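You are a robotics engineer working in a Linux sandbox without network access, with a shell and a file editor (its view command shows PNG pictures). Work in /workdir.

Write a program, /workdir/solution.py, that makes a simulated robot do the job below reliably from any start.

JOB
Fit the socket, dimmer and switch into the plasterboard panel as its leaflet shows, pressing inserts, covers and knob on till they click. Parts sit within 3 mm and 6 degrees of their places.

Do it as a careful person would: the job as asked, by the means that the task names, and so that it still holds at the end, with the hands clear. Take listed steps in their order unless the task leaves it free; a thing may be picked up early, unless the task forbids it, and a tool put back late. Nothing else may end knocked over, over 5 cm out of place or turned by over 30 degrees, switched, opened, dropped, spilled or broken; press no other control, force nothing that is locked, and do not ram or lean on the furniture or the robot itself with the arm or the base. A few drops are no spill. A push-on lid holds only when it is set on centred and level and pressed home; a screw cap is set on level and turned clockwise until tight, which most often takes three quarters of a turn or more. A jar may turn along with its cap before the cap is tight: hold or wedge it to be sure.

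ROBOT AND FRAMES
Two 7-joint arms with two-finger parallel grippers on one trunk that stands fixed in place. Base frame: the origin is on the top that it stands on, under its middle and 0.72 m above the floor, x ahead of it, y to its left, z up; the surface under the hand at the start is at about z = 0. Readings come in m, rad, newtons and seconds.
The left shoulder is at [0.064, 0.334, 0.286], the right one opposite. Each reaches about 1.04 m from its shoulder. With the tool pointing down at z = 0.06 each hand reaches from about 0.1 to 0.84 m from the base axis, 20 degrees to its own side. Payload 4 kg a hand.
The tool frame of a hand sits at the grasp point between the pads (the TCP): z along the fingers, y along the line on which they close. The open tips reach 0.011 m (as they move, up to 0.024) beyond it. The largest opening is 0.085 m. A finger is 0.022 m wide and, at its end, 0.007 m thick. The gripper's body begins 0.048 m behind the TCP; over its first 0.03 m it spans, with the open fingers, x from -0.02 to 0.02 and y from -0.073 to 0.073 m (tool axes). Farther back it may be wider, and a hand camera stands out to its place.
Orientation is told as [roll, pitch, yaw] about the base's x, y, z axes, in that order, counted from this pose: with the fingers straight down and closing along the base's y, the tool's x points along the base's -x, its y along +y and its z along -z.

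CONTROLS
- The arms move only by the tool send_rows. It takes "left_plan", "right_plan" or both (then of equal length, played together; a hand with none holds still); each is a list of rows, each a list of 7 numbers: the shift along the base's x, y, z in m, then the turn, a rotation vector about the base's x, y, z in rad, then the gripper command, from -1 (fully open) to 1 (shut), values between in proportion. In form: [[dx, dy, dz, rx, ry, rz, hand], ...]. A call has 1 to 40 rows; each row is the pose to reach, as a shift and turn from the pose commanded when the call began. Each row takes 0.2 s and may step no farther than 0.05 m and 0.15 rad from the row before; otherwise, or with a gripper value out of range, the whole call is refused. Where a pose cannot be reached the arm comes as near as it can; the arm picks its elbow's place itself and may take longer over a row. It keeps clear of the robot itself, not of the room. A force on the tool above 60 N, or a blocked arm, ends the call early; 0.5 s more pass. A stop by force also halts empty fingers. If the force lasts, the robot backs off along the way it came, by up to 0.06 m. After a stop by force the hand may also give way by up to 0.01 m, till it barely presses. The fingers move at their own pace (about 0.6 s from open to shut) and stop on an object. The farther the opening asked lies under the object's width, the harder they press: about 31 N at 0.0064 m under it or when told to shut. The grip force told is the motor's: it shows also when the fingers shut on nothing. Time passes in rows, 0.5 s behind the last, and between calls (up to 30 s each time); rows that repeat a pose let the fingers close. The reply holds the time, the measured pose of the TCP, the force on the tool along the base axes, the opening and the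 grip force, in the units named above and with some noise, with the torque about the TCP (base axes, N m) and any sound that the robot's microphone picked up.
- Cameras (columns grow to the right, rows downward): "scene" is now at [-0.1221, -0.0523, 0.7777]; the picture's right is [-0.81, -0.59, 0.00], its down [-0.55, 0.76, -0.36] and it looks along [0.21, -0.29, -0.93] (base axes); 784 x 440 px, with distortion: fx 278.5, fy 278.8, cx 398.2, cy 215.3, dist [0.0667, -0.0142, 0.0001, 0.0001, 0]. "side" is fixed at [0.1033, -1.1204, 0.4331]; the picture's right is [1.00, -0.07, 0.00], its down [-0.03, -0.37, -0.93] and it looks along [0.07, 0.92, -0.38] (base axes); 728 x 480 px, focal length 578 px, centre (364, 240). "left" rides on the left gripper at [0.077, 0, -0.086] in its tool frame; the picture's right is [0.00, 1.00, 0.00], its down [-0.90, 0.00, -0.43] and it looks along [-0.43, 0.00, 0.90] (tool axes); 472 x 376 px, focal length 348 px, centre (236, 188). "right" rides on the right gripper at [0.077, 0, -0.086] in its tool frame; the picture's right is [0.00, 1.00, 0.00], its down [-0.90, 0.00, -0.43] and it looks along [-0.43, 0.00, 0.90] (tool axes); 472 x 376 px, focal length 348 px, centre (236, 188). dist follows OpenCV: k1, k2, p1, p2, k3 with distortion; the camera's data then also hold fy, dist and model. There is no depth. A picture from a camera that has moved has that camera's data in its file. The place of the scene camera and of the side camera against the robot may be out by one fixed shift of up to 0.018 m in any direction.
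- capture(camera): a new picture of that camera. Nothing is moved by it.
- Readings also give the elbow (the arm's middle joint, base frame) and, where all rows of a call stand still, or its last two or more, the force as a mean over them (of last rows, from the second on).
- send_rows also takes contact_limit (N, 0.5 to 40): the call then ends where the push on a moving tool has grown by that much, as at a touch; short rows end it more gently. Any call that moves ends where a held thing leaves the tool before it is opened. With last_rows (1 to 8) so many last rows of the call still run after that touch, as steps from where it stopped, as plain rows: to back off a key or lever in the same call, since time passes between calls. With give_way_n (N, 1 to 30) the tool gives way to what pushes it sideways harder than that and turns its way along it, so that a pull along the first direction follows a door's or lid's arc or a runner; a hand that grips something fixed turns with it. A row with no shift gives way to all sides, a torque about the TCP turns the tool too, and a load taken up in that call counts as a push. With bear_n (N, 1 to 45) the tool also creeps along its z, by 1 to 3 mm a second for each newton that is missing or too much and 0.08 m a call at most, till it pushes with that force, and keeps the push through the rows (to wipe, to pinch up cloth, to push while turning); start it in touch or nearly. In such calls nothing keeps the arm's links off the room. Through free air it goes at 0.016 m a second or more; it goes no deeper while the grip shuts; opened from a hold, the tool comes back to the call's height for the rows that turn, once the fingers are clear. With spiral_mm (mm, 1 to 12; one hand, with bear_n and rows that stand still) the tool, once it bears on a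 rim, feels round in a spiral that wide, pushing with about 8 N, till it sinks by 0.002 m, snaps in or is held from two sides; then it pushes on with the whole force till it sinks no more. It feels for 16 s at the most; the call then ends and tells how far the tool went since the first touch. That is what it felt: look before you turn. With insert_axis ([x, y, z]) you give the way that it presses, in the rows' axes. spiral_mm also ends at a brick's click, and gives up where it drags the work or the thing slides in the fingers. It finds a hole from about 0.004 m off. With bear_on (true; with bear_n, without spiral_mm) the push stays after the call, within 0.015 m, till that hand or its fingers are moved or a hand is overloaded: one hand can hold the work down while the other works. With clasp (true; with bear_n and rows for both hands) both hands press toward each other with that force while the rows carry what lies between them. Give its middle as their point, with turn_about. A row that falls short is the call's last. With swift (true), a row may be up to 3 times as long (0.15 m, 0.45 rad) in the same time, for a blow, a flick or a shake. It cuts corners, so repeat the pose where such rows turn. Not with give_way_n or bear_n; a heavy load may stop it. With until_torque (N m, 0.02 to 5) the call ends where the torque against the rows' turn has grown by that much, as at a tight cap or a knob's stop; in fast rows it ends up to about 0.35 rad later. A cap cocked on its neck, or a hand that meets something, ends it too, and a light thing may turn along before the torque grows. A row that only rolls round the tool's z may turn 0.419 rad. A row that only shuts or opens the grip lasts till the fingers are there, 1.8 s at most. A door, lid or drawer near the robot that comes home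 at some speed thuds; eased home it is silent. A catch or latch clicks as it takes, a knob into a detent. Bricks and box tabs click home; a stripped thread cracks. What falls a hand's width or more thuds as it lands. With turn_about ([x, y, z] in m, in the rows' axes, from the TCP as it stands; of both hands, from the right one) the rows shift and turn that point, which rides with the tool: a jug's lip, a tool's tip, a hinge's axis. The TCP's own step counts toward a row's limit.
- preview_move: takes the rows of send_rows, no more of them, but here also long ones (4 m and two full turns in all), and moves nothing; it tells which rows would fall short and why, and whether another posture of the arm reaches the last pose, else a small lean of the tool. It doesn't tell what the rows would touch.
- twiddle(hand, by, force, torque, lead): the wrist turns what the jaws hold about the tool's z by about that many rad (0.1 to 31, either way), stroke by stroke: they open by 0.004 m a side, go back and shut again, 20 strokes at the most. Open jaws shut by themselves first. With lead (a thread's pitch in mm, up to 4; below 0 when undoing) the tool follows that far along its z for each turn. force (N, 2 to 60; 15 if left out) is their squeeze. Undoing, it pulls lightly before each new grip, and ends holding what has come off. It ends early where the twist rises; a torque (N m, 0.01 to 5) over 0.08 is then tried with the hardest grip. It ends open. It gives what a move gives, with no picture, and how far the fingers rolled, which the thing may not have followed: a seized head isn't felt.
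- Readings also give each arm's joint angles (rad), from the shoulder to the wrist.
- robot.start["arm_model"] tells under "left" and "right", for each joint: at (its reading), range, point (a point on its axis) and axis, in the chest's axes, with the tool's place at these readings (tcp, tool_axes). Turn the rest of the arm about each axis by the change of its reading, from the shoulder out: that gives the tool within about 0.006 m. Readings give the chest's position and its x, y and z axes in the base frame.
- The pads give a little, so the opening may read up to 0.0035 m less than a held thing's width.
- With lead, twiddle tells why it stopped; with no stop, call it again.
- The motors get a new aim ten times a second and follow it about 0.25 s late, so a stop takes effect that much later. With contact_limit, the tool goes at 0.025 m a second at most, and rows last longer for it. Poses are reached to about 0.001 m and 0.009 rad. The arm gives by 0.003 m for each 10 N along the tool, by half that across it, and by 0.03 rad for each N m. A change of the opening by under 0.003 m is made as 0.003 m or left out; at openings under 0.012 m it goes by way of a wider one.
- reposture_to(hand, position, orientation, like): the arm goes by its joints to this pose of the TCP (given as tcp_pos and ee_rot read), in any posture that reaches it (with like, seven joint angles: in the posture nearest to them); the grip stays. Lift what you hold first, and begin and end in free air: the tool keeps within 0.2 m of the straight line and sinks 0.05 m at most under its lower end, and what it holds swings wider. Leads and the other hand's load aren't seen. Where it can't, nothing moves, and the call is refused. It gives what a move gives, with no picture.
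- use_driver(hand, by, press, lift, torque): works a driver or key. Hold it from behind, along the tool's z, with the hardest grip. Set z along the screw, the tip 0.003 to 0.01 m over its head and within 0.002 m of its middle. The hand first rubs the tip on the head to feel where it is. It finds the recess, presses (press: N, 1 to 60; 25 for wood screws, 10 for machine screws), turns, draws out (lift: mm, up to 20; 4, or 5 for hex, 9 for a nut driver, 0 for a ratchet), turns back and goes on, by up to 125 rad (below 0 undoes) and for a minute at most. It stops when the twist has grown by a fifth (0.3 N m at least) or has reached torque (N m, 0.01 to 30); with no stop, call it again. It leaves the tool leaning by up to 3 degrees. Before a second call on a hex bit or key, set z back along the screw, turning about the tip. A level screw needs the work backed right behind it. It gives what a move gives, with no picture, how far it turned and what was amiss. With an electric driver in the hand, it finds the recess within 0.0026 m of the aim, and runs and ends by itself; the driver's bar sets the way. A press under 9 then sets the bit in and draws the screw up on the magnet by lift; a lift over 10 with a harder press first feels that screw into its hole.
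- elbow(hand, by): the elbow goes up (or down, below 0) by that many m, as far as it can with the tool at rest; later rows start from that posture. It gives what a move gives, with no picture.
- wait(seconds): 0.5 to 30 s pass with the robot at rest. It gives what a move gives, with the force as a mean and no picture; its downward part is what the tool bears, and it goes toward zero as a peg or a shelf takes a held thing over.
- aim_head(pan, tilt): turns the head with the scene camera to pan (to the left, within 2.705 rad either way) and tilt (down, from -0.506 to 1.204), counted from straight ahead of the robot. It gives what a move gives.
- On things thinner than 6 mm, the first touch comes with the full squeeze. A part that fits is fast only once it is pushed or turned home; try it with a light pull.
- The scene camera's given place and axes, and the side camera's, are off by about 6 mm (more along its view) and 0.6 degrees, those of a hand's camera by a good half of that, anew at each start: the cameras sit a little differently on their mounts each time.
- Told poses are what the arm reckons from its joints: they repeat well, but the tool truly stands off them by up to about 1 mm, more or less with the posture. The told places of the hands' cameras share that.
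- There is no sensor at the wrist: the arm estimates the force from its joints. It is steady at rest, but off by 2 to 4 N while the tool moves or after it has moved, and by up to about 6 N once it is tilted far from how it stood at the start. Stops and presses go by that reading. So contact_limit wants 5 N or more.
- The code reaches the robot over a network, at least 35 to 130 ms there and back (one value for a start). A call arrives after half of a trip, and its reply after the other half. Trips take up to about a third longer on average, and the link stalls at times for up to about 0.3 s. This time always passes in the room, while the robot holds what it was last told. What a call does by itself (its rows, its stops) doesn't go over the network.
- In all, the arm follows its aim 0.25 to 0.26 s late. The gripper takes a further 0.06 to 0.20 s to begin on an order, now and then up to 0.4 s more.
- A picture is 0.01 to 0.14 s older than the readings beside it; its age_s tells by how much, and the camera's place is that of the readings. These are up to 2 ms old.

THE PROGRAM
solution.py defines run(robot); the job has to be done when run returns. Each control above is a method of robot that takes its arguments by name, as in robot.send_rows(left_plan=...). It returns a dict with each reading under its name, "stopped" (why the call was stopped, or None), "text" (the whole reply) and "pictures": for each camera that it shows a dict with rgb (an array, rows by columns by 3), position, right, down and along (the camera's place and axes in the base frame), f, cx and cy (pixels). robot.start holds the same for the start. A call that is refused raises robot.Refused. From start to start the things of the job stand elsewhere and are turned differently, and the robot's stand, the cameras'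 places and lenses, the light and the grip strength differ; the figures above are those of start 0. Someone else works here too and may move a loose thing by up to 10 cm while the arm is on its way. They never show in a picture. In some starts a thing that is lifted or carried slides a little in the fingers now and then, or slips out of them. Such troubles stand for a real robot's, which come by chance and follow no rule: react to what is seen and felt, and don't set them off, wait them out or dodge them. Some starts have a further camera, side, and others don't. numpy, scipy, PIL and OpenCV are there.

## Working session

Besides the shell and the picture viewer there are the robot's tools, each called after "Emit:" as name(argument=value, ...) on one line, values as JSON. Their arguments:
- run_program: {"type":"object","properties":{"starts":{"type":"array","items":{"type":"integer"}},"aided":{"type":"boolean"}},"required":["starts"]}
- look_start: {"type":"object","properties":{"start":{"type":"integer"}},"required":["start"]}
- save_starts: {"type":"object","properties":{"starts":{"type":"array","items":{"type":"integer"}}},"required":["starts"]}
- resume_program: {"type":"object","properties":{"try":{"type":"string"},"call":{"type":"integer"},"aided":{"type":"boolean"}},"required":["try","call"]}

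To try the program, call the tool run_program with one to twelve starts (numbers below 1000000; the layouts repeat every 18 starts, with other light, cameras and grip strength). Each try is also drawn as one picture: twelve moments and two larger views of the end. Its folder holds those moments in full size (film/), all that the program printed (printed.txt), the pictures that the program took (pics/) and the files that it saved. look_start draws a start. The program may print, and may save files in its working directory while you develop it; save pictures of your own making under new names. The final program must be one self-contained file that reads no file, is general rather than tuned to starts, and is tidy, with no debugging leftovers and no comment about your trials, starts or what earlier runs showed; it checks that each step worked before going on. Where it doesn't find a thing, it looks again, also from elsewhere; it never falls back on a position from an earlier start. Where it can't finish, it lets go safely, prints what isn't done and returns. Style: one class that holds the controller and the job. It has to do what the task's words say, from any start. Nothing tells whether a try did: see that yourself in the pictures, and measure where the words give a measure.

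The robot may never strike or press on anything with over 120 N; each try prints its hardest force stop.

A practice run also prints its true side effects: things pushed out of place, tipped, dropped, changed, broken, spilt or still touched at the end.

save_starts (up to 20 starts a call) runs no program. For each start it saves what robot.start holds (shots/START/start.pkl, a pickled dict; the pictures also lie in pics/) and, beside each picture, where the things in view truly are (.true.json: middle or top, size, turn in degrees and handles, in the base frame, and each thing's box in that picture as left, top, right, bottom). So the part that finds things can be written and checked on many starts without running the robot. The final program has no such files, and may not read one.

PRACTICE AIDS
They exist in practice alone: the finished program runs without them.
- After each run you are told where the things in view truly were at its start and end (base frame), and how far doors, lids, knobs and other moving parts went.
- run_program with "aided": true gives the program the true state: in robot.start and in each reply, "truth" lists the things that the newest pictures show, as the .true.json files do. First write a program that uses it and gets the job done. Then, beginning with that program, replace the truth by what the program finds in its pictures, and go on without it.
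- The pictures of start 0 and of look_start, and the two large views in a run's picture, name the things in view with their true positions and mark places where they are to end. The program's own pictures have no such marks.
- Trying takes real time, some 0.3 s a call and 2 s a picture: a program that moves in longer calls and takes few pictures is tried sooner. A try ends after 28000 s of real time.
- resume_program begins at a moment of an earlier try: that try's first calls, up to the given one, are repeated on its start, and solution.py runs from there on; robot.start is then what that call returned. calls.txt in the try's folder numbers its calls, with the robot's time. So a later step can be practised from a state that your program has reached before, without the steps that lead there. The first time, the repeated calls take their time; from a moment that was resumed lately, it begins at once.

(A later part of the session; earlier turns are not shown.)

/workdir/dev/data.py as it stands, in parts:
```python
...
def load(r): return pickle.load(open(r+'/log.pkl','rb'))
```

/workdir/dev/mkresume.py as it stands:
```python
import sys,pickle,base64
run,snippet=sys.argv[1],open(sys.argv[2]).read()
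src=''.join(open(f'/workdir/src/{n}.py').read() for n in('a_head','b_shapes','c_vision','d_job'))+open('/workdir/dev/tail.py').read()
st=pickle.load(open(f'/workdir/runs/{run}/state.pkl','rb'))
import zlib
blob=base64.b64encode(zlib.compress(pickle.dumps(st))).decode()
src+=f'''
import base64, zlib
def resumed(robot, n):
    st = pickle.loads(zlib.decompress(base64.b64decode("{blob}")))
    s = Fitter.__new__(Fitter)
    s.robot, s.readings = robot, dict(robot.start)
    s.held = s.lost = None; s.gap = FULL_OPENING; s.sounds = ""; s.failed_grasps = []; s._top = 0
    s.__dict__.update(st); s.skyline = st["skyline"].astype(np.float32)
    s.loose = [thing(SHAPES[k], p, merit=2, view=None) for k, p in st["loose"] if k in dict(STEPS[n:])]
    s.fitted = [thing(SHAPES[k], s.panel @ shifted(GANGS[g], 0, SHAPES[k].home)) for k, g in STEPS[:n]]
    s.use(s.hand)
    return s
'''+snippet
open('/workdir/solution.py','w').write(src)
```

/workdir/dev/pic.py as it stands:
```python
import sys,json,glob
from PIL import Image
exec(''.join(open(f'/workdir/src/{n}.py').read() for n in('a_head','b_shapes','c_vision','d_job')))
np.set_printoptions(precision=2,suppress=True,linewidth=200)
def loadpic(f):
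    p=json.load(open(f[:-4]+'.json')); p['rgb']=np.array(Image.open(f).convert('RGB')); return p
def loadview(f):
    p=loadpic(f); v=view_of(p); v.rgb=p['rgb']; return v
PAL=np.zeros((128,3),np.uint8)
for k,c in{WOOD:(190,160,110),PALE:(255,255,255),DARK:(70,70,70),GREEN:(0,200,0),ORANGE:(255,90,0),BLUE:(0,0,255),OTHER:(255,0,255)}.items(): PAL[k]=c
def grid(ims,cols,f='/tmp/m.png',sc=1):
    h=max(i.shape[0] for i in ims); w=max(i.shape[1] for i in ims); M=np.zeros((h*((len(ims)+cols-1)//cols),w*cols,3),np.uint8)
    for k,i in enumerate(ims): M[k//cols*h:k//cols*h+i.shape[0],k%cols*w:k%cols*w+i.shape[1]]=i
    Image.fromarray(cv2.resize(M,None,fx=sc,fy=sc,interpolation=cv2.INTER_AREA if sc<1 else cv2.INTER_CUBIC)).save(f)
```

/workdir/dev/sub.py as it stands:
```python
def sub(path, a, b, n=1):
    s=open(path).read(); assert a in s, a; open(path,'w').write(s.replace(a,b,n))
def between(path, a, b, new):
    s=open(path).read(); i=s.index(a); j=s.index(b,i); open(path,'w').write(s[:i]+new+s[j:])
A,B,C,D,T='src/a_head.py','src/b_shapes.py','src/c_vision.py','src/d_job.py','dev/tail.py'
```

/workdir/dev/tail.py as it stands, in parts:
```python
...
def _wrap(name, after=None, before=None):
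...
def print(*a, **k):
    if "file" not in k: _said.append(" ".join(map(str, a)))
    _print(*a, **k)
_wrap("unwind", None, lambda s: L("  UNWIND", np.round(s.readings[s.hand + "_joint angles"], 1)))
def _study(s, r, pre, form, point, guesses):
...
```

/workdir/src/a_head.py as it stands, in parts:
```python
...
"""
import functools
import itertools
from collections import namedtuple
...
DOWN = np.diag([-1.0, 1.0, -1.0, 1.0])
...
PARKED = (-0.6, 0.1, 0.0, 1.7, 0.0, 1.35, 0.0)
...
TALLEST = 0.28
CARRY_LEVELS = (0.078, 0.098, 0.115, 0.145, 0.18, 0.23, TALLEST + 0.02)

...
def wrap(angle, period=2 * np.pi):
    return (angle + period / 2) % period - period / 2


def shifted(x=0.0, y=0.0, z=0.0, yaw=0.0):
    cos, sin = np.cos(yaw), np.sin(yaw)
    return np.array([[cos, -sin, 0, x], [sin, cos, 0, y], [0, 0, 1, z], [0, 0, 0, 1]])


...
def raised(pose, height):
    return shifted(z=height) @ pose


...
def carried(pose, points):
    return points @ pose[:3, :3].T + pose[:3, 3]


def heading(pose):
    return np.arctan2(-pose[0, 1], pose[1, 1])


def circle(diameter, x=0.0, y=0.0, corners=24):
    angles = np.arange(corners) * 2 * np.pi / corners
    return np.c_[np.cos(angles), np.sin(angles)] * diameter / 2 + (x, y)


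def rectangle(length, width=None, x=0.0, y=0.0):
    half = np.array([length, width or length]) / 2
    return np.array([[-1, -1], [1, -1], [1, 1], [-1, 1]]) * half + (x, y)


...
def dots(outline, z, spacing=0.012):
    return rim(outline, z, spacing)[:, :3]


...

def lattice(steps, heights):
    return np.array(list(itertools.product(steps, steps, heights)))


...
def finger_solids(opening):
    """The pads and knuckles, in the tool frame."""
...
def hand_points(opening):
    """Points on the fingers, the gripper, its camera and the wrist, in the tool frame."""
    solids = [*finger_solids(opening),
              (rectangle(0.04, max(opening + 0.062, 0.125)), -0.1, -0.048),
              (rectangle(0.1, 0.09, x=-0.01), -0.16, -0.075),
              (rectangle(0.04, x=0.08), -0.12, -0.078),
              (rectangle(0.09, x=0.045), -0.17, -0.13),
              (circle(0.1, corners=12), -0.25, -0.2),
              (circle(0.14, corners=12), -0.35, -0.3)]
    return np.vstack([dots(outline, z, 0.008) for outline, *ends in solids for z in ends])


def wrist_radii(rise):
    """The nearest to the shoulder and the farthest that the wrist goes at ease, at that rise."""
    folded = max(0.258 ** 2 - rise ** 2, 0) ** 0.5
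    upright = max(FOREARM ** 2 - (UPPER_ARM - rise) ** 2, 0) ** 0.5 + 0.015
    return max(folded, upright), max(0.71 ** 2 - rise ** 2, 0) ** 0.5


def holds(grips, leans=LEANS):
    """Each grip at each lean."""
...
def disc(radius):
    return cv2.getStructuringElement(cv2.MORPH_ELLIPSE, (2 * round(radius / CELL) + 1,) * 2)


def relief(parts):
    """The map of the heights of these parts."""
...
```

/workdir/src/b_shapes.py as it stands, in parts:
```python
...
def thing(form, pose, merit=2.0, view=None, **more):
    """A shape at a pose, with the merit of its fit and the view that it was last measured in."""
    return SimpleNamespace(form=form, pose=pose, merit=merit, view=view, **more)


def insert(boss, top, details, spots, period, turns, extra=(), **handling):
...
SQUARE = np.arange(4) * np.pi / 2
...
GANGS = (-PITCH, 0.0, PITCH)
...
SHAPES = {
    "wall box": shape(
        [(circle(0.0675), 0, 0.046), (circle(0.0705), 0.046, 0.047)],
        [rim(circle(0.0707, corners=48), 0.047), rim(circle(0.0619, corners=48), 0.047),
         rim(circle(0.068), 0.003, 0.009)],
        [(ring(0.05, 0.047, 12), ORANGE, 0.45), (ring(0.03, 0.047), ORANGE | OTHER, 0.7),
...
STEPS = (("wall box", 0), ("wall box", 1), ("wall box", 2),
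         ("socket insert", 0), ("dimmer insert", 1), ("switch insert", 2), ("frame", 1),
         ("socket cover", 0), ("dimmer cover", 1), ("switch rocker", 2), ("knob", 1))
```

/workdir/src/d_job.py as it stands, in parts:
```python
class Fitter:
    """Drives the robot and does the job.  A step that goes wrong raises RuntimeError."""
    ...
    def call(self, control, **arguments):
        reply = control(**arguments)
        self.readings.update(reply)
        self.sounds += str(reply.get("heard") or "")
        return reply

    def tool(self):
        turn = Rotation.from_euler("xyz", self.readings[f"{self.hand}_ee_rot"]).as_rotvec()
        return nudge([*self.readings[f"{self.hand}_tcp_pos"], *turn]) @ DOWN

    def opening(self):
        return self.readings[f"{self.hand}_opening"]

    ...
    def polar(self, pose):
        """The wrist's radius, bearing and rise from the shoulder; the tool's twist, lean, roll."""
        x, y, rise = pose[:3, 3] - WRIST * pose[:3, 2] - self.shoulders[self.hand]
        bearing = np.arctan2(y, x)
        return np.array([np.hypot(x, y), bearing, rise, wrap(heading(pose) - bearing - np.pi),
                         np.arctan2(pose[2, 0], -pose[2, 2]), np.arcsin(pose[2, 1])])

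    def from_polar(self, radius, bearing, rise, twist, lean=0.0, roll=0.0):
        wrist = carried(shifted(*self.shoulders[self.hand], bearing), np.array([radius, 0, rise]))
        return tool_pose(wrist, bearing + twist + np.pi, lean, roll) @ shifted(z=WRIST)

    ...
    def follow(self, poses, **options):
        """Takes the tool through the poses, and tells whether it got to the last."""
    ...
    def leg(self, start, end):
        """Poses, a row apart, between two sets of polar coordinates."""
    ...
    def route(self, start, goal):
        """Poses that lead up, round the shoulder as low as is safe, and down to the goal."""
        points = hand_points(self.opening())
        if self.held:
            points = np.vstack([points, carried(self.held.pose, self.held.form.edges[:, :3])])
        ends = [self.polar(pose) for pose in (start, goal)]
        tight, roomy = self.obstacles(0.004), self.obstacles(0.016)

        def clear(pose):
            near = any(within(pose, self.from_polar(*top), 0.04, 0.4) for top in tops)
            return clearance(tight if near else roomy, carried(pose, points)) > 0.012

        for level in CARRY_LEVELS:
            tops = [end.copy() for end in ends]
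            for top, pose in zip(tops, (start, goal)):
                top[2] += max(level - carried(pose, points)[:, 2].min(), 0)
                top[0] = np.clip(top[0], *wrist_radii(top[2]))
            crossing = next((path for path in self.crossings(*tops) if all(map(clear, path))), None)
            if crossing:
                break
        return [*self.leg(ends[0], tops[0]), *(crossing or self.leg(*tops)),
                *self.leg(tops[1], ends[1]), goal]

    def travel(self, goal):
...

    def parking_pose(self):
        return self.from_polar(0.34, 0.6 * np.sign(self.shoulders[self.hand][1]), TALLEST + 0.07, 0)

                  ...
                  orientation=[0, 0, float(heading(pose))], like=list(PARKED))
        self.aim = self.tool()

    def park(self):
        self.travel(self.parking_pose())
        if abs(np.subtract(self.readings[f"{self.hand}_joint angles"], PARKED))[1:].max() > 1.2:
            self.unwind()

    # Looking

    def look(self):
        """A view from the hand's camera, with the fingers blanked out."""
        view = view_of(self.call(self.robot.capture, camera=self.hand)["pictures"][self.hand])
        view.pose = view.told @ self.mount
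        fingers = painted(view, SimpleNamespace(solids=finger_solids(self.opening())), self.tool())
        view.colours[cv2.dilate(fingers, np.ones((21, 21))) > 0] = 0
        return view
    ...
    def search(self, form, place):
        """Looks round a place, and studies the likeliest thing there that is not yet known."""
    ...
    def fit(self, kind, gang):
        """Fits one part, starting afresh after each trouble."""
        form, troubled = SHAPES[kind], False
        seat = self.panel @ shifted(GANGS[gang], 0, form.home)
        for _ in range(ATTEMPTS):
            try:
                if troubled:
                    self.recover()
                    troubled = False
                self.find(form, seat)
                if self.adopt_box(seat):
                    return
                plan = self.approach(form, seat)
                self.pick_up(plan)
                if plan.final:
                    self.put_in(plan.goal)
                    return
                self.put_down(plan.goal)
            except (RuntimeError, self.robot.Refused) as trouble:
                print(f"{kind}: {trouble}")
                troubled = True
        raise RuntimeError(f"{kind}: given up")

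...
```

```bash
cd /workdir; for s in 100 1000; do sed -n "/start ('dimmer insert/,/start ('switch insert/p" runs/043_start$s/log.txt | cut -c1-190 | grep -v "measure\|drift" | head -22; echo; done; echo; for d in runs/0[234]*_start*; do grep -H -A1 "left the tool" $d/log.txt 2>/dev/null | grep RECOVER | sed 's/.log.txt: *RECOVER//; s/runs.//; s/pic [0-9]*//; s/sup.*\[.//; s/: it.*//' ; done | cut -c1-100
```

```text
== start ('dimmer insert', 1)
  plan dimmer insert [ 143.5 -467.6    0. ] 23.1 cost 1.80 turn 90 lean -0.28 ('RELAY', '[179.5 -32.6   0. ] 23.1')
  travel #142 [ 153.  -489.7  117.1] 113.1 [0.27, -1.08, 0.13, -0.08, -0.28, -0.0] j [-0.6  0.3  0.6  2.4 -0.2  0.8  0.2]
  plan dimmer insert [ 143.9 -466.8   -0.4] 23.0 cost 1.51 turn 90 lean -0.28 ('RELAY', '[179.5 -32.6   0. ] 23.0')
  travel #155 [181.9 -38.2  84.7] 113.0 [0.26, 0.94, 0.1, -2.11, -0.28, 0.0] j [ 0.6  0.4 -0.4  2.4 -0.4  0.2 -1.8]
   #156 t=283 {'contact_limit': 7} z=54.9 tip=30.7 F [-1.3, 0.4, 0.7] w 0.044 the force on the tool changed by as much 
  plan dimmer insert [179.5 -32.6   0. ] 23.0 cost 0.22 turn 180 lean -0.14 final
  travel #160 [190.7 -27.9 118.2] -157.0 [0.36, 1.08, 0.14, -0.68, -0.14, 0.0] j [ 0.6  0.5 -0.6  2.1  0.2  0.8 -1. ]
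  plan dimmer insert [179.6 -34.   -0.3] 23.6 cost -0.08 turn 180 lean -0.14 final
   #169 t=303 {} z=147.1 tip=121.7 F [1.3, -0.1, 9.6] w 0.0 the held thing left the tool; the comman 
  RECOVER #169 pic 39  w 0.0 [ 279.1 -215.6  147.1] -174.8 sup 0.83 ['dimmer insert: it slipped out of the fingers']
   #171 t=305 {} z=156.2 tip=130.8 F [-0.2, 1.5, 0.0] w 0.0 the held thing left the tool; the comman 
  travel #172 [ 340.6 -522.   326.2] 145.6 [0.34, -0.6, 0.35, 0.0, 0.0, 0.0] j [-0.7  0.1 -0.1  1.7  0.   1.3  0. ]
  travel #173 [ 340.6 -522.   326.2] 145.6 [0.34, -0.6, 0.35, 0.0, 0.0, 0.0] j [-0.7  0.1 -0.1  1.7  0.   1.3  0. ]
  travel #175 [ 303.4 -239.9  274.8] -45.0 [0.31, 0.08, 0.28, 2.27, 0.3, 0.0] j [-0.5  0.1 -0.6  1.9 -0.2  1.3  2.3]
  travel #178 [ 279.2 -352.4  266.6] -75.0 [0.3, -0.54, 0.26, 2.37, 0.45, 0.0] j [-0.8  0.1 -0.3  2.  -0.3  1.4  2.5]
  travel #181 [ 247.4 -143.5  232.6] 105.0 [0.29, 0.92, 0.25, -2.23, 0.15, 0.0] j [ 0.8  0.1 -0.2  2.1  0.1  1.1 -2.3]
  travel #184 [ 278.7 -167.1  231. ] 165.0 [0.3, 0.52, 0.25, -0.78, -0.15, 0.0] j [ 0.5  0.1 -0.1  2.  -0.1  1.1 -0.7]
  travel #187 [ 251.8 -132.   231. ] -90.0 [0.31, 0.91, 0.25, 0.67, -0.15, 0.0] j [ 0.6  0.1 -0.4  2.   0.1  1.1  0.6]
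  travel #190 [ 282.  -212.1  221. ] -60.0 [0.29, 0.0, 0.21, 2.09, 0.45, 0.0] j [-0.4  0.1 -0.5  2.1 -0.4  1.1  2.2]
  travel #192 [ 340.6 -522.   326.2] 145.6 [0.34, -0.6, 0.35, 0.0, 0.0, 0.0] j [-0.6  0.1  0.   1.7 -0.   1.3  0. ]
  SEARCH dimmer insert [ 251.8 -159.9   83.5] #179-192 [('[ 263.2 -193.5   77.7] -74.9', 'tilt 0.72')] merits [(270, 0.7), (200, 0.7), (-829, 2.4), (-857, 1.0)]

== start ('dimmer insert', 1)
  plan dimmer insert [ 143.5 -467.8    0. ] 23.2 cost 1.72 turn 90 lean -0.28 ('RELAY', '[ 512.  -507.5    0. ] 23.2')
  travel #170 [ 153.  -489.8  117.1] 113.2 [0.27, -1.08, 0.13, -0.08, -0.28, 0.0] j [-0.9  0.3  0.2  2.4 -0.1  0.8  0. ]
  plan dimmer insert [ 143.9 -467.3   -0. ] 23.1 cost 1.42 turn 90 lean -0.28 ('RELAY', '[ 512.  -507.5    0. ] 23.1')
  travel #182 [ 514.4 -513.1   84.7] 113.1 [0.55, -0.49, 0.1, -0.68, -0.28, 0.0] j [-0.4  0.8  0.1  1.4 -0.3  1.2 -0.5]
   #183 t=336 {'contact_limit': 7} z=54.7 tip=30.5 F [0.2, -0.7, 3.3] w 0.044 the force on the tool changed by as much 
  plan dimmer insert [ 512.  -507.5    0. ] 23.1 cost 0.22 turn 180 lean -0.14 final
  travel #187 [ 523.2 -502.8  118.2] -156.9 [0.53, -0.3, 0.14, 0.7, -0.14, 0.0] j [-0.4  0.7 -0.2  1.5  0.2  1.1  0.6]
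  plan dimmer insert [ 511.6 -508.1   -0.1] 23.0 cost -0.08 turn 180 lean -0.14 final
   #200 t=359 {} z=205.3 tip=179.6 F [-0.5, -0.2, 0.0] w 0.0 the held thing left the tool; the comman 
  RECOVER #200 pic 47  w 0.0 [ 509.  -497.4  205.3] -157.9 sup 0.89 ['dimmer insert: it slipped out of the fingers']
  travel #203 [ 340.6 -522.   326. ] 145.6 [0.34, -0.6, 0.35, 0.0, 0.0, 0.0] j [-0.6  0.1  0.   1.7 -0.   1.3  0. ]
  travel #204 [ 340.6 -522.   326. ] 145.6 [0.34, -0.6, 0.35, 0.0, 0.0, 0.0] j [-0.6  0.1  0.   1.7 -0.   1.3  0. ]
  travel #206 [ 475.8 -488.5  274.8] 165.0 [0.35, -0.39, 0.29, 0.13, 0.3, 0.0] j [-0.5  0.2 -0.1  1.8 -0.   0.8  0.1]
  travel #209 [ 601.3 -557.1  175. ] 45.0 [0.57, -0.47, 0.2, -1.88, -0.15, 0.0] j [-0.3  0.7  0.3  1.2 -0.4  1.2 -1.7]
  travel #212 [ 590.9 -485.2  165. ] 120.0 [0.47, -0.08, 0.16, -0.96, 0.45, 0.0] j [ 0.1  0.6  0.3  1.7  0.3  0.6 -1.2]
  travel #215 [ 581.9 -537.4  172.4] 180.0 [0.48, -0.45, 0.18, 0.45, 0.3, 0.0] j [-0.7  0.6 -0.4  1.6  0.2  0.7  0.3]
  travel #218 [ 578.4 -580.   165. ] -135.0 [0.55, -0.68, 0.16, 1.47, 0.45, 0.0] j [-1.1  0.9 -0.8  1.4  0.2  1.   1.2]
  travel #220 [ 340.6 -522.   326. ] 145.6 [0.34, -0.6, 0.35, 0.0, 0.0, 0.0] j [-1.   0.1 -0.5  1.7  0.   1.3 -0. ]
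  SEARCH dimmer insert [ 621.  -537.4   27.5] #207-220 [('[ 594.4 -537.2   15.6] 17.6', 'tilt 1.04')] merits [(274, 1.0), (273, 1.0), (270, 1.0), (266, 1.0)]
  plan dimmer insert [ 594.4 -537.2   15.6] 17.6 cost 0.21 turn 180 lean 0.81 ('RELAY', '[ 494.5 -603.6    0. ] -72.4')
  travel #222 [ 632.4 -525.2  106.3] -162.4 [0.67, -0.26, 0.12, 0.57, -0.24, -0.0] j [-0.4  1.1 -0.5  0.8  0.5  1.5  0.4]


021_start4/log.txt-  RECOVER #159   w 0.0 [ 316.1 -521.8  127.6] -161.9 sup 0.98 RuntimeError
021_start5/log.txt-  RECOVER #189   w 0.0017 [263.1  -0.2  84. ] -164.9 sup 1.00 RuntimeError
021_start7/log.txt-  RECOVER #361   w 0.0 [ 369.4 -455.3  142.1] 115.5 sup 0.85 RuntimeError
021_start8/log.txt-  RECOVER #138   w 0.0212 [  90.7 -447.7   85.3] 108.8 sup 0.77 RuntimeError
022_start5/log.txt-  RECOVER #95   w 0.0159 [297.6 -31.1 165.5] -36.2 sup 0.96 RuntimeError
022_start5/log.txt-  RECOVER #229   w 0.0 [270.5 -12.4 140.4] -165.5 sup 0.96 RuntimeError
024_start11/log.txt-  RECOVER #118   w 0.0 [ 367.7 -134.   128.9] -177.7 sup 1.00 RuntimeError
024_start14/log.txt-  RECOVER #46   w 0.0348 [407.8 -33.6  82.5] -119.9 sup 1.00 RuntimeError
028_start9/log.txt-  RECOVER #672   w 0.0 [397.7 -36.9 101.8] -12.5 sup 0.00 RuntimeError
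029_start14/log.txt-  RECOVER #218   w 0.0496 [ 448.8 -336.1   52.4] 177.2 socket insert
029_start14/log.txt-  RECOVER #452   w 0.0056 [ 316.6 -476.   113.4] 172.7 switch insert
030_start37/log.txt-  RECOVER #308   w 0.0 [ 301.8 -526.   110.6] -173.3 dimmer cover
030_start39/log.txt-  RECOVER #152   w 0.0 [ 230.1 -549.4  102.5] 114.8 dimmer insert
030_start41/log.txt-  RECOVER #190   w 0.0333 [ 315.4 -474.4   82.6] 105.7 switch insert
030_start41/log.txt-  RECOVER #426   w 0.0 [ 367.8 -397.2  120.4] 168.8 knob
030_start44/log.txt-  RECOVER #148   w 0.0275 [ 194.8 -435.2  121.4] 118.6 dimmer insert
031_start39/log.txt-  RECOVER #400   w 0.0463 [ 502.8 -103.4   81.2] -158.3 wall box
037_start42/log.txt-  RECOVER #155   w 0.0248 [ 405.2 -492.5   82.8] 140.0 socket insert
038_start46/log.txt-  RECOVER #50   w 0.0 [ 266.9 -162.1  127.6] -131.9 wall box
038_start47/log.txt-  RECOVER #331   w 0.0 [ 351.4 -545.    54.9] -154.2 socket cover
038_start47/log.txt-  RECOVER #365   w 0.0 [187.2   1.9 170.5] -48.8 socket cover
038_start47/log.txt-  RECOVER #515   w 0.0 [ 396.1 -131.2  115. ] 179.7 socket cover
043_start100/log.txt-  RECOVER #169   w 0.0 [ 279.1 -215.6  147.1] -174.8 dimmer insert
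043_start100/log.txt-  RECOVER #241   w 0.0 [ 271.1 -223.6  147.5] 176.2 dimmer insert
043_start100/log.txt-  RECOVER #423   w 0.0 [221.8  63.   58.5] -107.8 socket cover
043_start1000/log.txt-  RECOVER #68   w 0.0 [ 216.  -108.7  128.6] 144.3 wall box
043_start1000/log.txt-  RECOVER #200   w 0.0 [ 509.  -497.4  205.3] -157.9 dimmer insert
043_start1006/log.txt-  RECOVER #129   w 0.012 [ 435.  -559.4   83.2] -163.4 socket insert
043_start101/log.txt-  RECOVER #384   w 0.0 [ 298.7 -480.1  124.8] 157.4 knob
043_start103/log.txt-  RECOVER #118   w 0.0 [ 332.6 -506.4  115.7] 175.0 socket insert
```

```bash
cd /workdir; cat dev/replan.py; cat > /tmp/r.py <<'E'
exec(open('/workdir/dev/pic.py').read())
import pickle
st=pickle.load(open('runs/043_start100/state.pkl','rb'))
s=Fitter.__new__(Fitter); s.__dict__.update(st); s.skyline=st['skyline'].astype(np.float32); n=4
s.loose=[thing(SHAPES[k],p) for k,p in st['loose'] if k in dict(STEPS[n+1:])]
for k,p in st['loose']:
    if k not in dict(STEPS[n+1:]): s.skyline[cv2.dilate(relief([thing(SHAPES[k],p)]), disc(0.012)) > 0] = 0
s.fitted=[thing(SHAPES[k], s.panel @ shifted(GANGS[g], 0, SHAPES[k].home)) for k, g in STEPS[:n]]
s.readings={'right_opening':0.044}
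form=SHAPES['dimmer insert']
hold=[h for h in holds(form.grips) if abs(h.lean+0.14)<1e-3 and abs(wrap(heading(h.grasp)-np.pi))<0.1][0]
s.held=thing(form,np.linalg.inv(hold.grasp),hold=hold)
pose=shifted(.1796,-.034,0.03,np.radians(23.6))
for turn in SQUARE:
    seat=s.panel@shifted(0,0,form.home,turn)
    if abs(wrap(heading(seat)-heading(pose)))>0.8+1e-3 and abs(wrap(heading(seat)-heading(pose)))>np.pi/4: continue
    path=s.route(pose@hold.grasp,raised(seat,form.entry+0.018)@hold.grasp)
    for p in path: print(p[:3,3]*1000, ((p@s.held.pose)[:3,3]*1000), round(np.degrees(heading(p))))
E
python /tmp/r.py
```

```text
exec(open('/workdir/dev/pic.py').read())
import pickle,time
def fitter(run):
    st=pickle.load(open(f'/workdir/runs/{run}/state.pkl','rb'))
    f=Fitter.__new__(Fitter); f.__dict__.update(st); f.skyline=st['skyline'].astype(np.float32)
    f.loose=[thing(SHAPES[k],p,merit=2,view=None) for k,p in st['loose']]; f.fitted=[]; f.failed_grasps=[]; f.held=None
    f.feasible=lambda p:True; f.find=lambda form,seat:None
    return f
if __name__=='__main__':
  for run in sys.argv[1:]:
    f=fitter(run); out=[]; t=time.time()
    for kind,g in STEPS:
        form=SHAPES[kind]
        for k in range(4):
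            try: p=f.choose(form,f.panel@shifted(GANGS[g],0,form.home))
            except RuntimeError as e: out.append(f'{kind} {e}'); break
            f.forget(p.part); f.skyline[cv2.dilate(relief([p.part]), disc(0.012)) > 0] = 0
            f.readings={f.hand+'_opening':p.hold.grip.width}; f.held=thing(form,np.linalg.inv(p.hold.grasp))
            r=f.route(raised(p.part.pose@p.hold.grasp,0.03),raised(p.goal@p.hold.grasp,form.entry+0.018 if p.final else 0.03)); top=max((q@f.held.pose)[2,3] for q in r); f.held=None
            out.append(f"{kind[:3]} {p.cost:.1f}"+(f"^{top:.2f}" if top>0.125 else '')+('' if p.final else ' R'))
            if p.final: f.fitted.append(thing(form,p.goal)); break
            f.loose.append(thing(form,p.goal,merit=2,view=None))
    print(run,'%.0fs'%(time.time()-t),'; '.join(out))
[182.41 -32.77 102.9 ] [179.6 -34.   49.1] -156
[198.16 -49.17 104.83] [195.32 -50.31  51.03] -158
[217.56 -73.27 107.53] [214.67 -74.29  53.73] -161
[ 236.79 -103.67  110.78] [ 233.85 -104.55   56.98] -163
[ 252.76 -138.24  114.36] [ 249.77 -138.96   60.56] -167
[ 263.54 -174.26  118.04] [ 260.52 -174.8    64.24] -170
[ 268.67 -208.78  121.62] [ 265.63 -209.15   67.82] -173
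[ 269.   -239.16  124.87] [ 265.94 -239.37   71.07] -176
[ 266.34 -263.33  127.57] [ 263.27 -263.42   73.77] -178
[ 262.89 -279.88  129.5 ] [ 259.83 -279.88   75.7 ] 180
[ 262.89 -279.88  129.5 ] [ 259.83 -279.88   75.7 ] 180
[ 262.89 -279.88  129.5 ] [ 259.83 -279.88   75.7 ] 180
```

```bash
cd /workdir; sed -n 160,172p runs/043_start100/calls.txt; cat > solution.py <<'E'
def run(robot):
    print(robot.start["text"])
    robot.capture(camera="right")
    robot.capture(camera="scene")
E
```

```text
160 291.3 s send_rows
161 291.3 s capture
162 292.0 s preview_move
163 295.4 s send_rows
164 295.5 s capture
165 297.3 s send_rows
166 297.4 s capture
167 299.4 s send_rows
168 301.0 s send_rows
169 303.4 s send_rows
170 304.4 s send_rows
171 305.3 s send_rows
172 309.9 s send_rows
```

Emit:
resume_program(try="043_start100", call=169)

```text
start 100: the program ran to its end; ended at 304 s after 2 calls; force stops 0; side effects: gang dimmer is still touched; picture: runs/044_start100/film.png
truly, at the start (base frame, m): wall box middle [0.122, -0.024, 0.024], turned -74.0 degrees; wall box middle [0.247, -0.057, 0.024], turned -79.0 degrees; wall box middle [0.405, -0.066, 0.024], turned -58.0 degrees; triple frame middle [0.406, -0.356, 0.006], turned -81.0 degrees; socket insert middle [0.458, -0.546, 0.02], turned -100.0 degrees; dimmer insert middle [0.144, -0.468, 0.028], turned -67.0 degrees; switch insert middle [0.246, -0.526, 0.02], turned -94.0 degrees; socket cover middle [0.224, 0.072, 0.007], turned -108.0 degrees; dimmer cover middle [0.32, -0.649, 0.007], turned -95.0 degrees; switch rocker middle [0.361, 0.033, 0.007], turned -75.0 degrees; dimmer knob middle [0.366, -0.534, 0.008], turned -121.0 degrees; panel leaflet middle [0.596, -0.15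, 0.133], turned -85.0 degrees; worn stator middle [0.34, 0.155, 0.05], turned -90.0 degrees; wing nut middle [0.43, 0.17, 0.012], turned -120.0 degrees; new stator middle [0.24, 0.16, 0.05], turned -90.0 degrees; wing nut middle [0.43, 0.245, 0.012], turned -70.0 degrees
truly, at the end (base frame, m): wall box middle [0.26, -0.28, 0.034], turned -91.0 degrees; wall box middle [0.261, -0.209, 0.034], turned -93.0 degrees; wall box middle [0.26, -0.351, 0.034], turned -91.0 degrees; triple frame middle [0.406, -0.356, 0.006], turned -81.0 degrees; socket insert middle [0.26, -0.209, 0.05], turned -91.0 degrees; dimmer insert middle [0.275, -0.214, 0.099], turned -97.0 degrees; switch insert middle [0.246, -0.526, 0.02], turned -94.0 degrees; socket cover middle [0.224, 0.072, 0.007], turned -108.0 degrees; dimmer cover middle [0.32, -0.649, 0.007], turned -95.0 degrees; switch rocker middle [0.361, 0.033, 0.007], turned -75.0 degrees; dimmer knob middle [0.366, -0.534, 0.008], turned -121.0 degrees; panel leaflet middle [0.596, -0.15, 0.133], turned -85.0 degrees; scrap tray middle [0.275, 0.545, 0.018], turned -90.0 degrees; outlet flange middle [0.405, 0.375, 0.027], turned -87.0 degrees; worn stator middle [0.34, 0.155, 0.05], turned -90.0 degrees; new stator middle [0.24, 0.16, 0.05], turned -90.0 degrees
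time: 303.4
left_tcp_pos: [0.3409, 0.5216, 0.3255]
left_ee_rot: [0.005, -0.003, -2.546]
left_ft_force: [-0.6, 0.1, 2.0]
left_moment: [0.11, -0.07, 0.03]
left_opening: 0.0852
left_finger_force: 0.1
left_joint angles: [0.185, 0.089, 0.876, 1.735, -0.075, 1.353, 0.11]
left_elbow: [0.103, 0.3302, 0.704]
right_tcp_pos: [0.2792, -0.2157, 0.1469]
right_ee_rot: [-0.082, -0.112, -3.042]
right_ft_force: [1.3, -0.1, 9.6]
right_moment: [-0.08, -0.03, -0.04]
right_opening: 0.0
right_finger_force: 25.7
right_joint angles: [-0.159, 0.232, -0.585, 2.271, 0.021, 0.756, -0.339]
right_elbow: [0.151, -0.351, 0.6958]
right joints allow a turn about the tool's z of: [2.967, -5.061]
chest position: [0.0001, 0.0002, 0.2858]
chest axes: [[1.0, 0.0, 0.0001], [0.0, 1.0, -0.0001], [-0.0001, 0.0001, 1.0]]
head pan, tilt: [-0.599, 1.077]
stopped in row 9 (right hand): the held thing left the tool; the commanded pose is now the measured one
```

```bash
cd /workdir; python - <<'E'
import re,glob
for f in sorted(glob.glob('runs/0[34]*_start*/log.txt')):
    L=open(f).read().split('\n'); prev=None; out=[]
    for i,l in enumerate(L):
        m=re.search(r'travel #(\d+).* (\[[^\]]*\]) j \[(.*)\]',l)
        if m:
            j=[float(x) for x in m.group(3).split()]
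            if prev and (j[5]<0)!=(prev[0][5]<0): out.append((prev[1],l))
            prev=(j,l)
    if out:
        print(f, 'infeasible',sum('infeasible' in l for l in L),'short',sum('SHORT' in l for l in L))
        for a,b in out[:3]: print('  ',a[9:150]); print('  ',b[9:150]); print()
E
python - <<'E'
import pickle
s=pickle.load(open('/workdir/shots/0/start.pkl','rb'))
print(s['arm_model']['right']['range'], s['arm_model']['left']['range'])
E
```

```text
runs/030_start39/log.txt infeasible 0 short 0
   #274 [ 259.2 -256.3  123.9] -89.9 [0.25, 0.67, 0.14, 0.9, -0.27, 0.0] j [-0.2  0.5 -1.2  2.4  0.8  1.   0.1]
   #286 [192.6  36.1  86.4] -95.6 [0.25, 1.08, 0.08, 0.39, 0.48, -0.0] j [ 1.   0.4 -0.1  2.5  0.7 -0.3 -0.3]

   #286 [192.6  36.1  86.4] -95.6 [0.25, 1.08, 0.08, 0.39, 0.48, -0.0] j [ 1.   0.4 -0.1  2.5  0.7 -0.3 -0.3]
   #298 [399.  -95.4  58.8] -95.4 [0.34, 0.28, 0.05, 1.2, 0.48, 0.0] j [-0.4  0.9 -1.   2.2  1.   0.3  0.2]

runs/038_start46/log.txt infeasible 0 short 0
   #285 [ 261.  -276.6  121.7] -90.2 [0.24, 0.6, 0.13, 0.96, -0.28, 0.0] j [ 0.1  0.3 -0.5  2.4  0.5  0.8  0.4]
   #294 [213.8  35.   86.4] -108.3 [0.25, 1.13, 0.08, 0.12, 0.48, -0.0] j [ 1.1  0.4 -0.1  2.5  0.1 -0.2  0. ]

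   #294 [213.8  35.   86.4] -108.3 [0.25, 1.13, 0.08, 0.12, 0.48, -0.0] j [ 1.1  0.4 -0.1  2.5  0.1 -0.2  0. ]
   #309 [399.2 -94.6  58.8] -108.3 [0.31, 0.33, 0.05, 0.93, 0.48, 0.0] j [-0.1  0.7 -0.6  2.3  0.6 -0.   0.4]

   #352 [382.  -82.1  75.5] 88.5 [0.32, 0.16, 0.03, -1.75, -0.69, -0.0] j [-0.3  0.8 -0.6  2.3 -1.3  0.3 -0.5]
   #361 [ 240.  -550.6   70.1] 43.8 [0.36, -0.16, -0.02, -2.22, 0.88, -0.0] j [-0.7  1.  -0.8  2.1 -2.  -1.5 -0.2]

runs/038_start47/log.txt infeasible 0 short 0
   #254 [243.9  83.   90.9] -112.3 [0.45, 1.15, 0.11, 0.03, -0.0, 0.0] j [ 0.9  0.7 -0.4  1.8  0.4  0.8 -0.3]
   #257 [228.6  46.8  86.2] -112.4 [0.27, 1.13, 0.07, 0.05, 0.48, -0.0] j [ 1.2  0.5  0.2  2.4  0.4 -0.2 -0.4]

   #272 [398.4 -94.8  58.8] -112.4 [0.3, 0.35, 0.05, 0.83, 0.48, 0.0] j [ 0.1  0.6 -0.4  2.3  1.  -0.2 -0.2]
   #277 [401.9 -86.2  90.9] 157.6 [0.42, 0.62, 0.11, -1.01, 0.0, 0.0] j [ 0.3  0.6 -0.5  1.9  0.4  0.7 -1.4]

runs/043_start100/log.txt infeasible 0 short 0
   #295 [ 340.6 -522.   326.2] 145.6 [0.34, -0.6, 0.35, 0.0, 0.0, 0.0] j [-1.4  0.2 -0.9  1.7  0.1  1.4 -0.1]
   #297 [ 407.1 -503.4  101. ] 139.6 [0.26, -0.34, 0.1, -0.37, 0.44, 0.0] j [ 0.2  0.4  0.7  2.4  1.2 -0.2 -1.5]

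   #297 [ 407.1 -503.4  101. ] 139.6 [0.26, -0.34, 0.1, -0.37, 0.44, 0.0] j [ 0.2  0.4  0.7  2.4  1.2 -0.2 -1.5]
   #312 [ 519.1 -513.1   65.4] 139.4 [0.66, -0.46, 0.04, -0.25, -0.58, 0.0] j [-0.7  1.2 -0.6  0.9  0.3  1.7 -0.5]

   #397 [ 259.8 -276.5  121.7] -90.0 [0.24, 0.61, 0.13, 0.96, -0.28, 0.0] j [-0.3  0.5 -1.3  2.4  0.8  1.   0. ]
   #409 [212.2  34.8  86.4] -108.2 [0.25, 1.13, 0.08, 0.12, 0.48, 0.0] j [ 1.4  0.4  0.4  2.5  0.8 -0.3 -0.7]

runs/043_start1000/log.txt infeasible 1 short 0
   #222 [ 632.4 -525.2  106.3] -162.4 [0.67, -0.26, 0.12, 0.57, -0.24, -0.0] j [-0.4  1.1 -0.5  0.8  0.5  1.5  0.4]
   #234 [ 515.9 -524.4   65. ] -162.3 [0.36, -0.82, -0.01, 1.13, 0.8, 0.0] j [-1.4  1.  -0.8  2.1  0.8 -0.1  0.5]

   #234 [ 515.9 -524.4   65. ] -162.3 [0.36, -0.82, -0.01, 1.13, 0.8, 0.0] j [-1.4  1.  -0.8  2.1  0.8 -0.1  0.5]
   #239 [ 538.4 -517.2  118.2] -162.3 [0.55, -0.32, 0.14, 0.63, -0.14, 0.0] j [-0.7  0.9 -0.8  1.4  0.7  1.3  0.1]

   #333 [ 259.3 -275.9  122.2] -89.9 [0.26, 0.68, 0.13, 0.89, -0.35, -0.0] j [-0.2  0.5 -1.1  2.4  0.8  1.  -0. ]
   #345 [211.5  34.5  86.5] -108.0 [0.25, 1.13, 0.08, 0.12, 0.48, -0.0] j [ 1.4  0.5  0.4  2.5  0.8 -0.3 -0.7]

runs/043_start1006/log.txt infeasible 0 short 0
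   #151 [ 448.1 -613.3  110.4] 111.5 [0.48, -0.62, 0.13, -0.57, 0.02, -0.0] j [-0.8  0.6 -0.3  1.7  0.2  0.8 -0.8]
   #166 [ 554.2 -546.3   71.5] 156.4 [0.33, -0.41, 0.02, 0.0, 0.74, 0.0] j [-0.   0.8  0.5  2.3  0.5 -0.6 -0.6]

   #166 [ 554.2 -546.3   71.5] 156.4 [0.33, -0.41, 0.02, 0.0, 0.74, 0.0] j [-0.   0.8  0.5  2.3  0.5 -0.6 -0.6]
   #170 [ 340.6 -522.   326.4] 145.6 [0.34, -0.6, 0.35, 0.0, 0.0, 0.0] j [-1.3  0.1 -0.8  1.7  0.1  1.4 -0.1]

runs/043_start103/log.txt infeasible 11 short 1
   #140 [ 384.2 -441.4  100.8] -94.8 [0.34, 0.07, 0.09, 1.42, -0.45, -0.0] j [-0.6  0.7 -0.9  2.2  1.1  1.1  0.4]
   #152 [477.3  21.5  65.4] -139.6 [0.38, 0.7, 0.04, 0.01, 0.58, -0.0] j [ 1.1  0.7  0.5  2.1  1.  -0.4 -1.1]

[[-3.05433, 3.05433], [-2.19911, 2.19911], [-3.05433, 3.05433], [0.03491, 2.53073], [-3.05433, 3.05433], [-2.04204, 2.04204], [-3.05433, 3.05433]] [[-3.05433, 3.05433], [-2.19911, 2.19911], [-3.05433, 3.05433], [0.03491, 2.53073], [-3.05433, 3.05433], [-2.04204, 2.04204], [-3.05433, 3.05433]]
```

```bash
cd /workdir; sed -n '/travel #140/,$p' runs/043_start103/log.txt | grep "travel\|infeas\|SHORT\|UNWIND\|==\|plan" | cut -c1-215 | head -48; echo; sed -n '/travel #345/,$p' runs/043_start1000/log.txt | grep "travel\|infeas\|SHORT\|UNWIND" | cut -c1-170 | head -8
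```

```text
  travel #140 [ 384.2 -441.4  100.8] -94.8 [0.34, 0.07, 0.09, 1.42, -0.45, -0.0] j [-0.6  0.7 -0.9  2.2  1.1  1.1  0.4]
  plan socket insert [ 379.  -495.4   16. ] 175.4 cost -0.11 turn 90 lean 0.58 ('RELAY', '[484.   27.1   0. ] 130.4')
  travel #152 [477.3  21.5  65.4] -139.6 [0.38, 0.7, 0.04, 0.01, 0.58, -0.0] j [ 1.1  0.7  0.5  2.1  1.  -0.4 -1.1]
  plan socket insert [484.   27.1   0. ] 130.4 cost 0.12 turn 135 lean -0.07 final
  travel #157 [484.5  33.2 118. ] -94.6 [0.57, 0.73, 0.14, 0.76, -0.07, 0.0] j [ 1.1  0.9  0.7  1.3  2.7 -1.2 -2. ]
  plan socket insert [484.5  27.1  -0.2] 40.8 cost 0.11 turn 158 lean -0.07 final
  travel #160 [490.3  29.  117.8] -161.7 [0.58, 0.68, 0.14, -0.36, -0.07, -0.0] j [ 1.1  1.   1.   1.3  2.4 -1.3 -3. ]
  plan socket insert [484.3  27.3  -0.4] 40.7 cost -0.19 turn 158 lean -0.07 final
  travel #175 [ 261.2 -207.9  128.9] -112.5 [0.25, 0.6, 0.15, 0.58, -0.07, -0.0] j [ 1.5  0.3  1.1  2.4  2.8 -0.7 -2.1]
== ('socket insert', 0) None t=350 #187
== start ('dimmer insert', 1)
  plan dimmer insert [ 151.  -443.6   -0.1] 19.8 cost 2.12 turn 180 lean -0.60 ('RELAY', '[285.7 -41.6   0. ] 19.8')
  travel #189 [ 197.2 -427.   108.4] -160.2 [0.3, -0.12, 0.08, 0.47, -0.6, 0.0] j [ 0.7  0.8  1.2  2.3  2.8 -0.9 -2. ]
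  plan dimmer insert [ 150.8 -444.1    0.2] 19.8 cost 1.82 turn 180 lean -0.60 ('RELAY', '[285.7 -41.6   0. ] 19.8')
  travel #203 [297.4 -37.4  84.9] -160.2 [0.53, 0.72, 0.05, -0.37, -0.6, -0.0] j [ 1.3  1.1  1.   1.6  2.4 -1.7 -2.8]
  plan dimmer insert [285.7 -41.6   0. ] 19.8 cost 0.22 turn 180 lean -0.14 final
  travel #208 [297.1 -37.5 118.2] -160.2 [0.41, 0.84, 0.14, -0.49, -0.14, 0.0] j [ 1.6  0.8  1.2  1.9  2.3 -1.2 -2.8]
  plan dimmer insert [285.9 -42.   -0.2] 20.4 cost -0.08 turn 180 lean -0.14 final
  travel #220 [ 263.7 -280.3  129.5] 180.0 [0.25, 0.2, 0.15, -0.2, -0.14, 0.0] j [ 1.3  0.5  1.5  2.4  2.5 -1.  -2.5]
  travel #222 [263.7 -40.3 129.5] 180.0 [0.38, 0.86, 0.15, -0.87, -0.14, 0.0] j [ 1.7  0.9  1.5  2.   2.2 -1.4 -3. ]
  travel #224 [ 264.7 -279.9  129.5] 179.9 [0.26, 0.2, 0.15, -0.2, -0.15, 0.0] j [ 1.3  0.6  1.6  2.4  2.5 -1.1 -2.3]
== ('dimmer insert', 1) None t=422 #235
== start ('switch insert', 2)
  plan switch insert [ 258.5 -513.9   -0. ] 78.1 cost 0.22 turn 90 lean -0.14 final
  travel #237 [ 270.4 -516.4  118.1] 168.1 [0.32, -0.66, 0.14, 0.45, -0.14, -0.0] j [ 0.3  0.7  1.3  2.2  2.5 -1.  -1.8]
  plan switch insert [ 258.5 -514.7   -0.2] 78.0 cost -0.08 turn 90 lean -0.14 final
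  travel #250 [ 263.7 -351.3  129.5] 180.0 [0.25, -0.09, 0.15, 0.09, -0.14, -0.0] j [ 1.   0.6  1.6  2.4  2.5 -1.  -2.1]
== ('switch insert', 2) None t=456 #260
== start ('frame', 1)
  plan frame [ 375.8 -276.2    0.1] 91.3 cost 2.05 turn 180 lean -0.07 ('RELAY', '[434.6 -87.1   0. ] 91.3')
  travel #262 [ 410.1 -269.2   93.2] -88.7 [0.36, 0.23, 0.12, 1.36, -0.07, 0.0] j [ 0.9  0.6  0.9  2.1  2.6 -0.7 -1.2]
  plan frame [ 375.9 -276.    -0.1] 91.3 cost 1.85 turn 180 lean -0.14 ('RELAY', '[434.6 -87.1   0. ] 91.3')
  travel #274 [468.9 -82.9  58.9] -88.7 [0.5, 0.62, 0.08, 0.97, -0.14, 0.0] j [ 1.1  0.9  0.9  1.7  2.5 -1.  -1.6]
  plan frame [434.6 -87.1   0. ] 91.3 cost 0.55 turn 180 lean -0.28 final
  travel #279 [434.1 -65.8  80.2] -88.7 [0.51, 0.75, 0.09, 0.84, -0.28, 0.0] j [ 1.3  0.9  1.   1.6  2.6 -1.1 -1.8]
  plan frame [435.5 -87.3  -0.1] 91.4 cost 0.25 turn 180 lean -0.28 final
  travel #294 [ 260.6 -276.9  121.7] -90.0 [0.24, 0.6, 0.13, 0.97, -0.28, 0.0] j [ 1.6  0.5  1.4  2.4  2.8 -0.7 -1.5]
== ('frame', 1) None t=519 #304
== start ('socket cover', 0)
  infeasible [[0.37, 1.17, 0.04, -2.55, -0.21, 0.0], [0.41, -0.67, 0.04, -0.71, -0.21, 0.0]] row 10: the arm would meet the robot's body; short by 0.026 m and 0.192 rad; another posture of the arm reaches the last
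  infeasible [[0.37, 1.17, 0.04, -2.55, -0.21, 0.0], [0.35, -0.82, 0.04, -0.56, -0.21, 0.0]] row 10: the arm would meet the robot's body; short by 0.026 m and 0.192 rad; another posture of the arm reaches the last
  infeasible [[0.37, 1.17, 0.04, -2.55, -0.21, 0.0], [0.35, -1.01, 0.04, -0.37, -0.21, 0.0]] row 10: the arm would meet the robot's body; short by 0.026 m and 0.192 rad; another posture of the arm reaches the last
  infeasible [[0.37, 1.17, 0.04, -2.55, -0.21, 0.0], [0.44, 0.59, 0.04, -1.97, -0.21, 0.0]] row 9: the arm would meet the robot's body; short by 0.018 m and 0.122 rad; another posture of the arm reaches the last 
  infeasible [[0.35, 1.13, 0.04, -2.51, -0.28, 0.0], [0.43, -0.71, 0.04, -0.67, -0.28, 0.0]] row 9: the arm would meet the robot's body; short by 0.007 m and 0.052 rad; another posture of the arm reaches the last 
  infeasible [[0.35, 1.13, 0.04, -2.51, -0.28, 0.0], [0.37, -0.85, 0.04, -0.53, -0.28, 0.0]] row 10: the arm would meet the robot's body; short by 0.024 m and 0.157 rad; another posture of the arm reaches the last
  infeasible [[0.35, 1.13, 0.04, -2.51, -0.28, 0.0], [0.37, -1.04, 0.04, -0.35, -0.28, 0.0]] row 10: the arm would meet the robot's body; short by 0.024 m and 0.157 rad; another posture of the arm reaches the last
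  infeasible [[0.37, 1.17, 0.04, -2.55, -0.21, 0.0], [0.31, 0.81, 0.04, -2.19, -0.21, 0.0]] row 10: the arm would meet the robot's body; short by 0.026 m and 0.192 rad; another posture of the arm reaches the last
  infeasible [[0.37, 1.17, 0.04, -2.55, -0.21, 0.0], [0.36, 0.63, 0.04, -2.01, -0.21, 0.0]] row 10: the arm would meet the robot's body; short by 0.026 m and 0.192 rad; another posture of the arm reaches the last

  travel #345 [211.5  34.5  86.5] -108.0 [0.25, 1.13, 0.08, 0.12, 0.48, -0.0] j [ 1.4  0.5  0.4  2.5  0.8 -0.3 -0.7]
  travel #360 [397.6 -94.6  58.8] -107.9 [0.31, 0.33, 0.05, 0.93, 0.48, 0.0] j [ 0.3  0.6  0.   2.3  1.5 -0.4 -0.6]
  travel #365 [400.4 -85.9  90.9] -107.9 [0.42, 0.62, 0.11, 0.64, 0.0, 0.0] j [ 1.1  0.6  0.8  1.9  2.5 -0.8 -1.9]
  travel #378 [ 259.3 -209.   114.9] -89.9 [0.23, 0.55, 0.14, 1.03, 0.0, 0.0] j [ 1.3  0.2  0.9  2.5  2.8 -0.6 -1.7]
  travel #387 [ 259.8 -207.9  119.2] -179.9 [0.23, 0.55, 0.14, -0.55, -0.0, 0.0] j [ 1.6  0.5  1.5  2.5  2.4 -0.8 -2.7]
  travel #401 [ 321.7 -625.8   90.7] -94.5 [0.34, -0.66, 0.1, 2.16, -0.28, -0.0] j [-0.1  0.6  0.8  2.2  2.7 -0.4 -0.5]
  travel #416 [ 259.3 -274.5  131.2] -89.9 [0.24, 0.62, 0.14, 0.96, -0.28, 0.0] j [ 1.7  0.5  1.5  2.4  2.8 -0.8 -1.5]
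  travel #418 [379.3 -66.7 131.2] -89.9 [0.47, 0.83, 0.14, 0.74, -0.28, 0.0] j [ 1.5  0.9  1.2  1.7  2.6 -1.2 -1.8]
```

```bash
cd /workdir; python - <<'E'
exec(open('dev/sub.py').read())
sub(A,'''def lattice(steps, heights):''','''def skin(solids, spacing=0.008):
    """Points along the upper and lower edges of prisms."""
    return np.vstack([dots(outline, z, spacing) for outline, *ends in solids for z in ends])


def lattice(steps, heights):''')
between(A,'''    solids = [*finger_solids(opening),''','''def wrist_radii''','''    return skin([*finger_solids(opening),
                 (rectangle(0.04, max(opening + 0.062, 0.125)), -0.1, -0.048),
                 (rectangle(0.1, 0.09, x=-0.01), -0.16, -0.075),
                 (rectangle(0.04, x=0.08), -0.12, -0.078),
                 (rectangle(0.09, x=0.045), -0.17, -0.13),
                 (circle(0.1, corners=12), -0.25, -0.2),
                 (circle(0.14, corners=12), -0.35, -0.3)])


''')
sub(A,"def skin(solids, spacing=0.008):","def skin(solids):"); sub(A,"dots(outline, z, spacing) for outline","dots(outline, z, 0.008) for outline")
sub(A,"CARRY_LEVELS = (0.078,","CARRY_LEVELS = (0.06, 0.078,")
sub(A,"import functools\n","import contextlib\nimport functools\n")
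sub(D,"carried(self.held.pose, self.held.form.edges[:, :3])])","carried(self.held.pose, skin(self.held.form.solids))])")
between(D,'''    def parking_pose(self):''','''    # Looking''','''    def parking_pose(self, lean=0.0):
        bearing = 0.6 * np.sign(self.shoulders[self.hand][1])
        return self.from_polar(0.34, bearing, TALLEST + 0.07, 0, lean)

    def unwind(self):
        """From high up, goes by the joints to the parking pose: elbow up and wrist plain.

        A flipped wrist is first turned back with the tool nearly in line with the forearm.
        """
        poses = [self.parking_pose()]
        if self.flipped():
            poses.insert(0, self.parking_pose(lean=1.3))
            self.follow(self.leg(self.polar(self.aim), self.polar(poses[0])))
        with contextlib.suppress(self.robot.Refused):
            for pose in poses:
                angles = Rotation.from_matrix((pose @ DOWN)[:3, :3]).as_euler("xyz")
                self.call(self.robot.reposture_to, hand=self.hand, position=pose[:3, 3].tolist(),
                          orientation=angles.tolist(), like=list(PARKED))
        self.aim = self.tool()

    def park(self):
        self.travel(self.parking_pose())
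        if abs(self.joints() - PARKED)[1:].max() > 1.2:
            self.unwind()

''')
sub(D,'''    def opening(self):''','''    def joints(self):
        return np.array(self.readings[f"{self.hand}_joint angles"])

    def flipped(self):
        """Whether the wrist has gone over to its other posture, where it has less room to turn."""
        roll, bend = self.joints()[4:6]
        return abs(roll) > np.pi / 2 and bend < 0

    def opening(self):''')
sub(D,"                if troubled:\n","                if troubled or self.flipped():\n")
sub(T,'''_wrap("unwind", None, lambda s: L("  UNWIND", np.round(s.readings[s.hand + "_joint angles"], 1)))''','''_wrap("unwind", lambda s, r, pre: L("  UNWIND" if abs(s.joints() - PARKED)[1:].max() > 0.5 or pre[5] < 0 else "  unwind", pre, np.round(s.joints(), 1)), lambda s: np.round(s.joints(), 1))''')
E
cat > /tmp/sn.py <<'E'
def run(robot):
    s = resumed(robot, 11)
    print(s.joints(), s.flipped())
    s.park()
    print(s.joints(), s.flipped(), s.tool()[:3,3])
E
python dev/mkresume.py 043_start103 /tmp/sn.py
```

```text
(no output)
```

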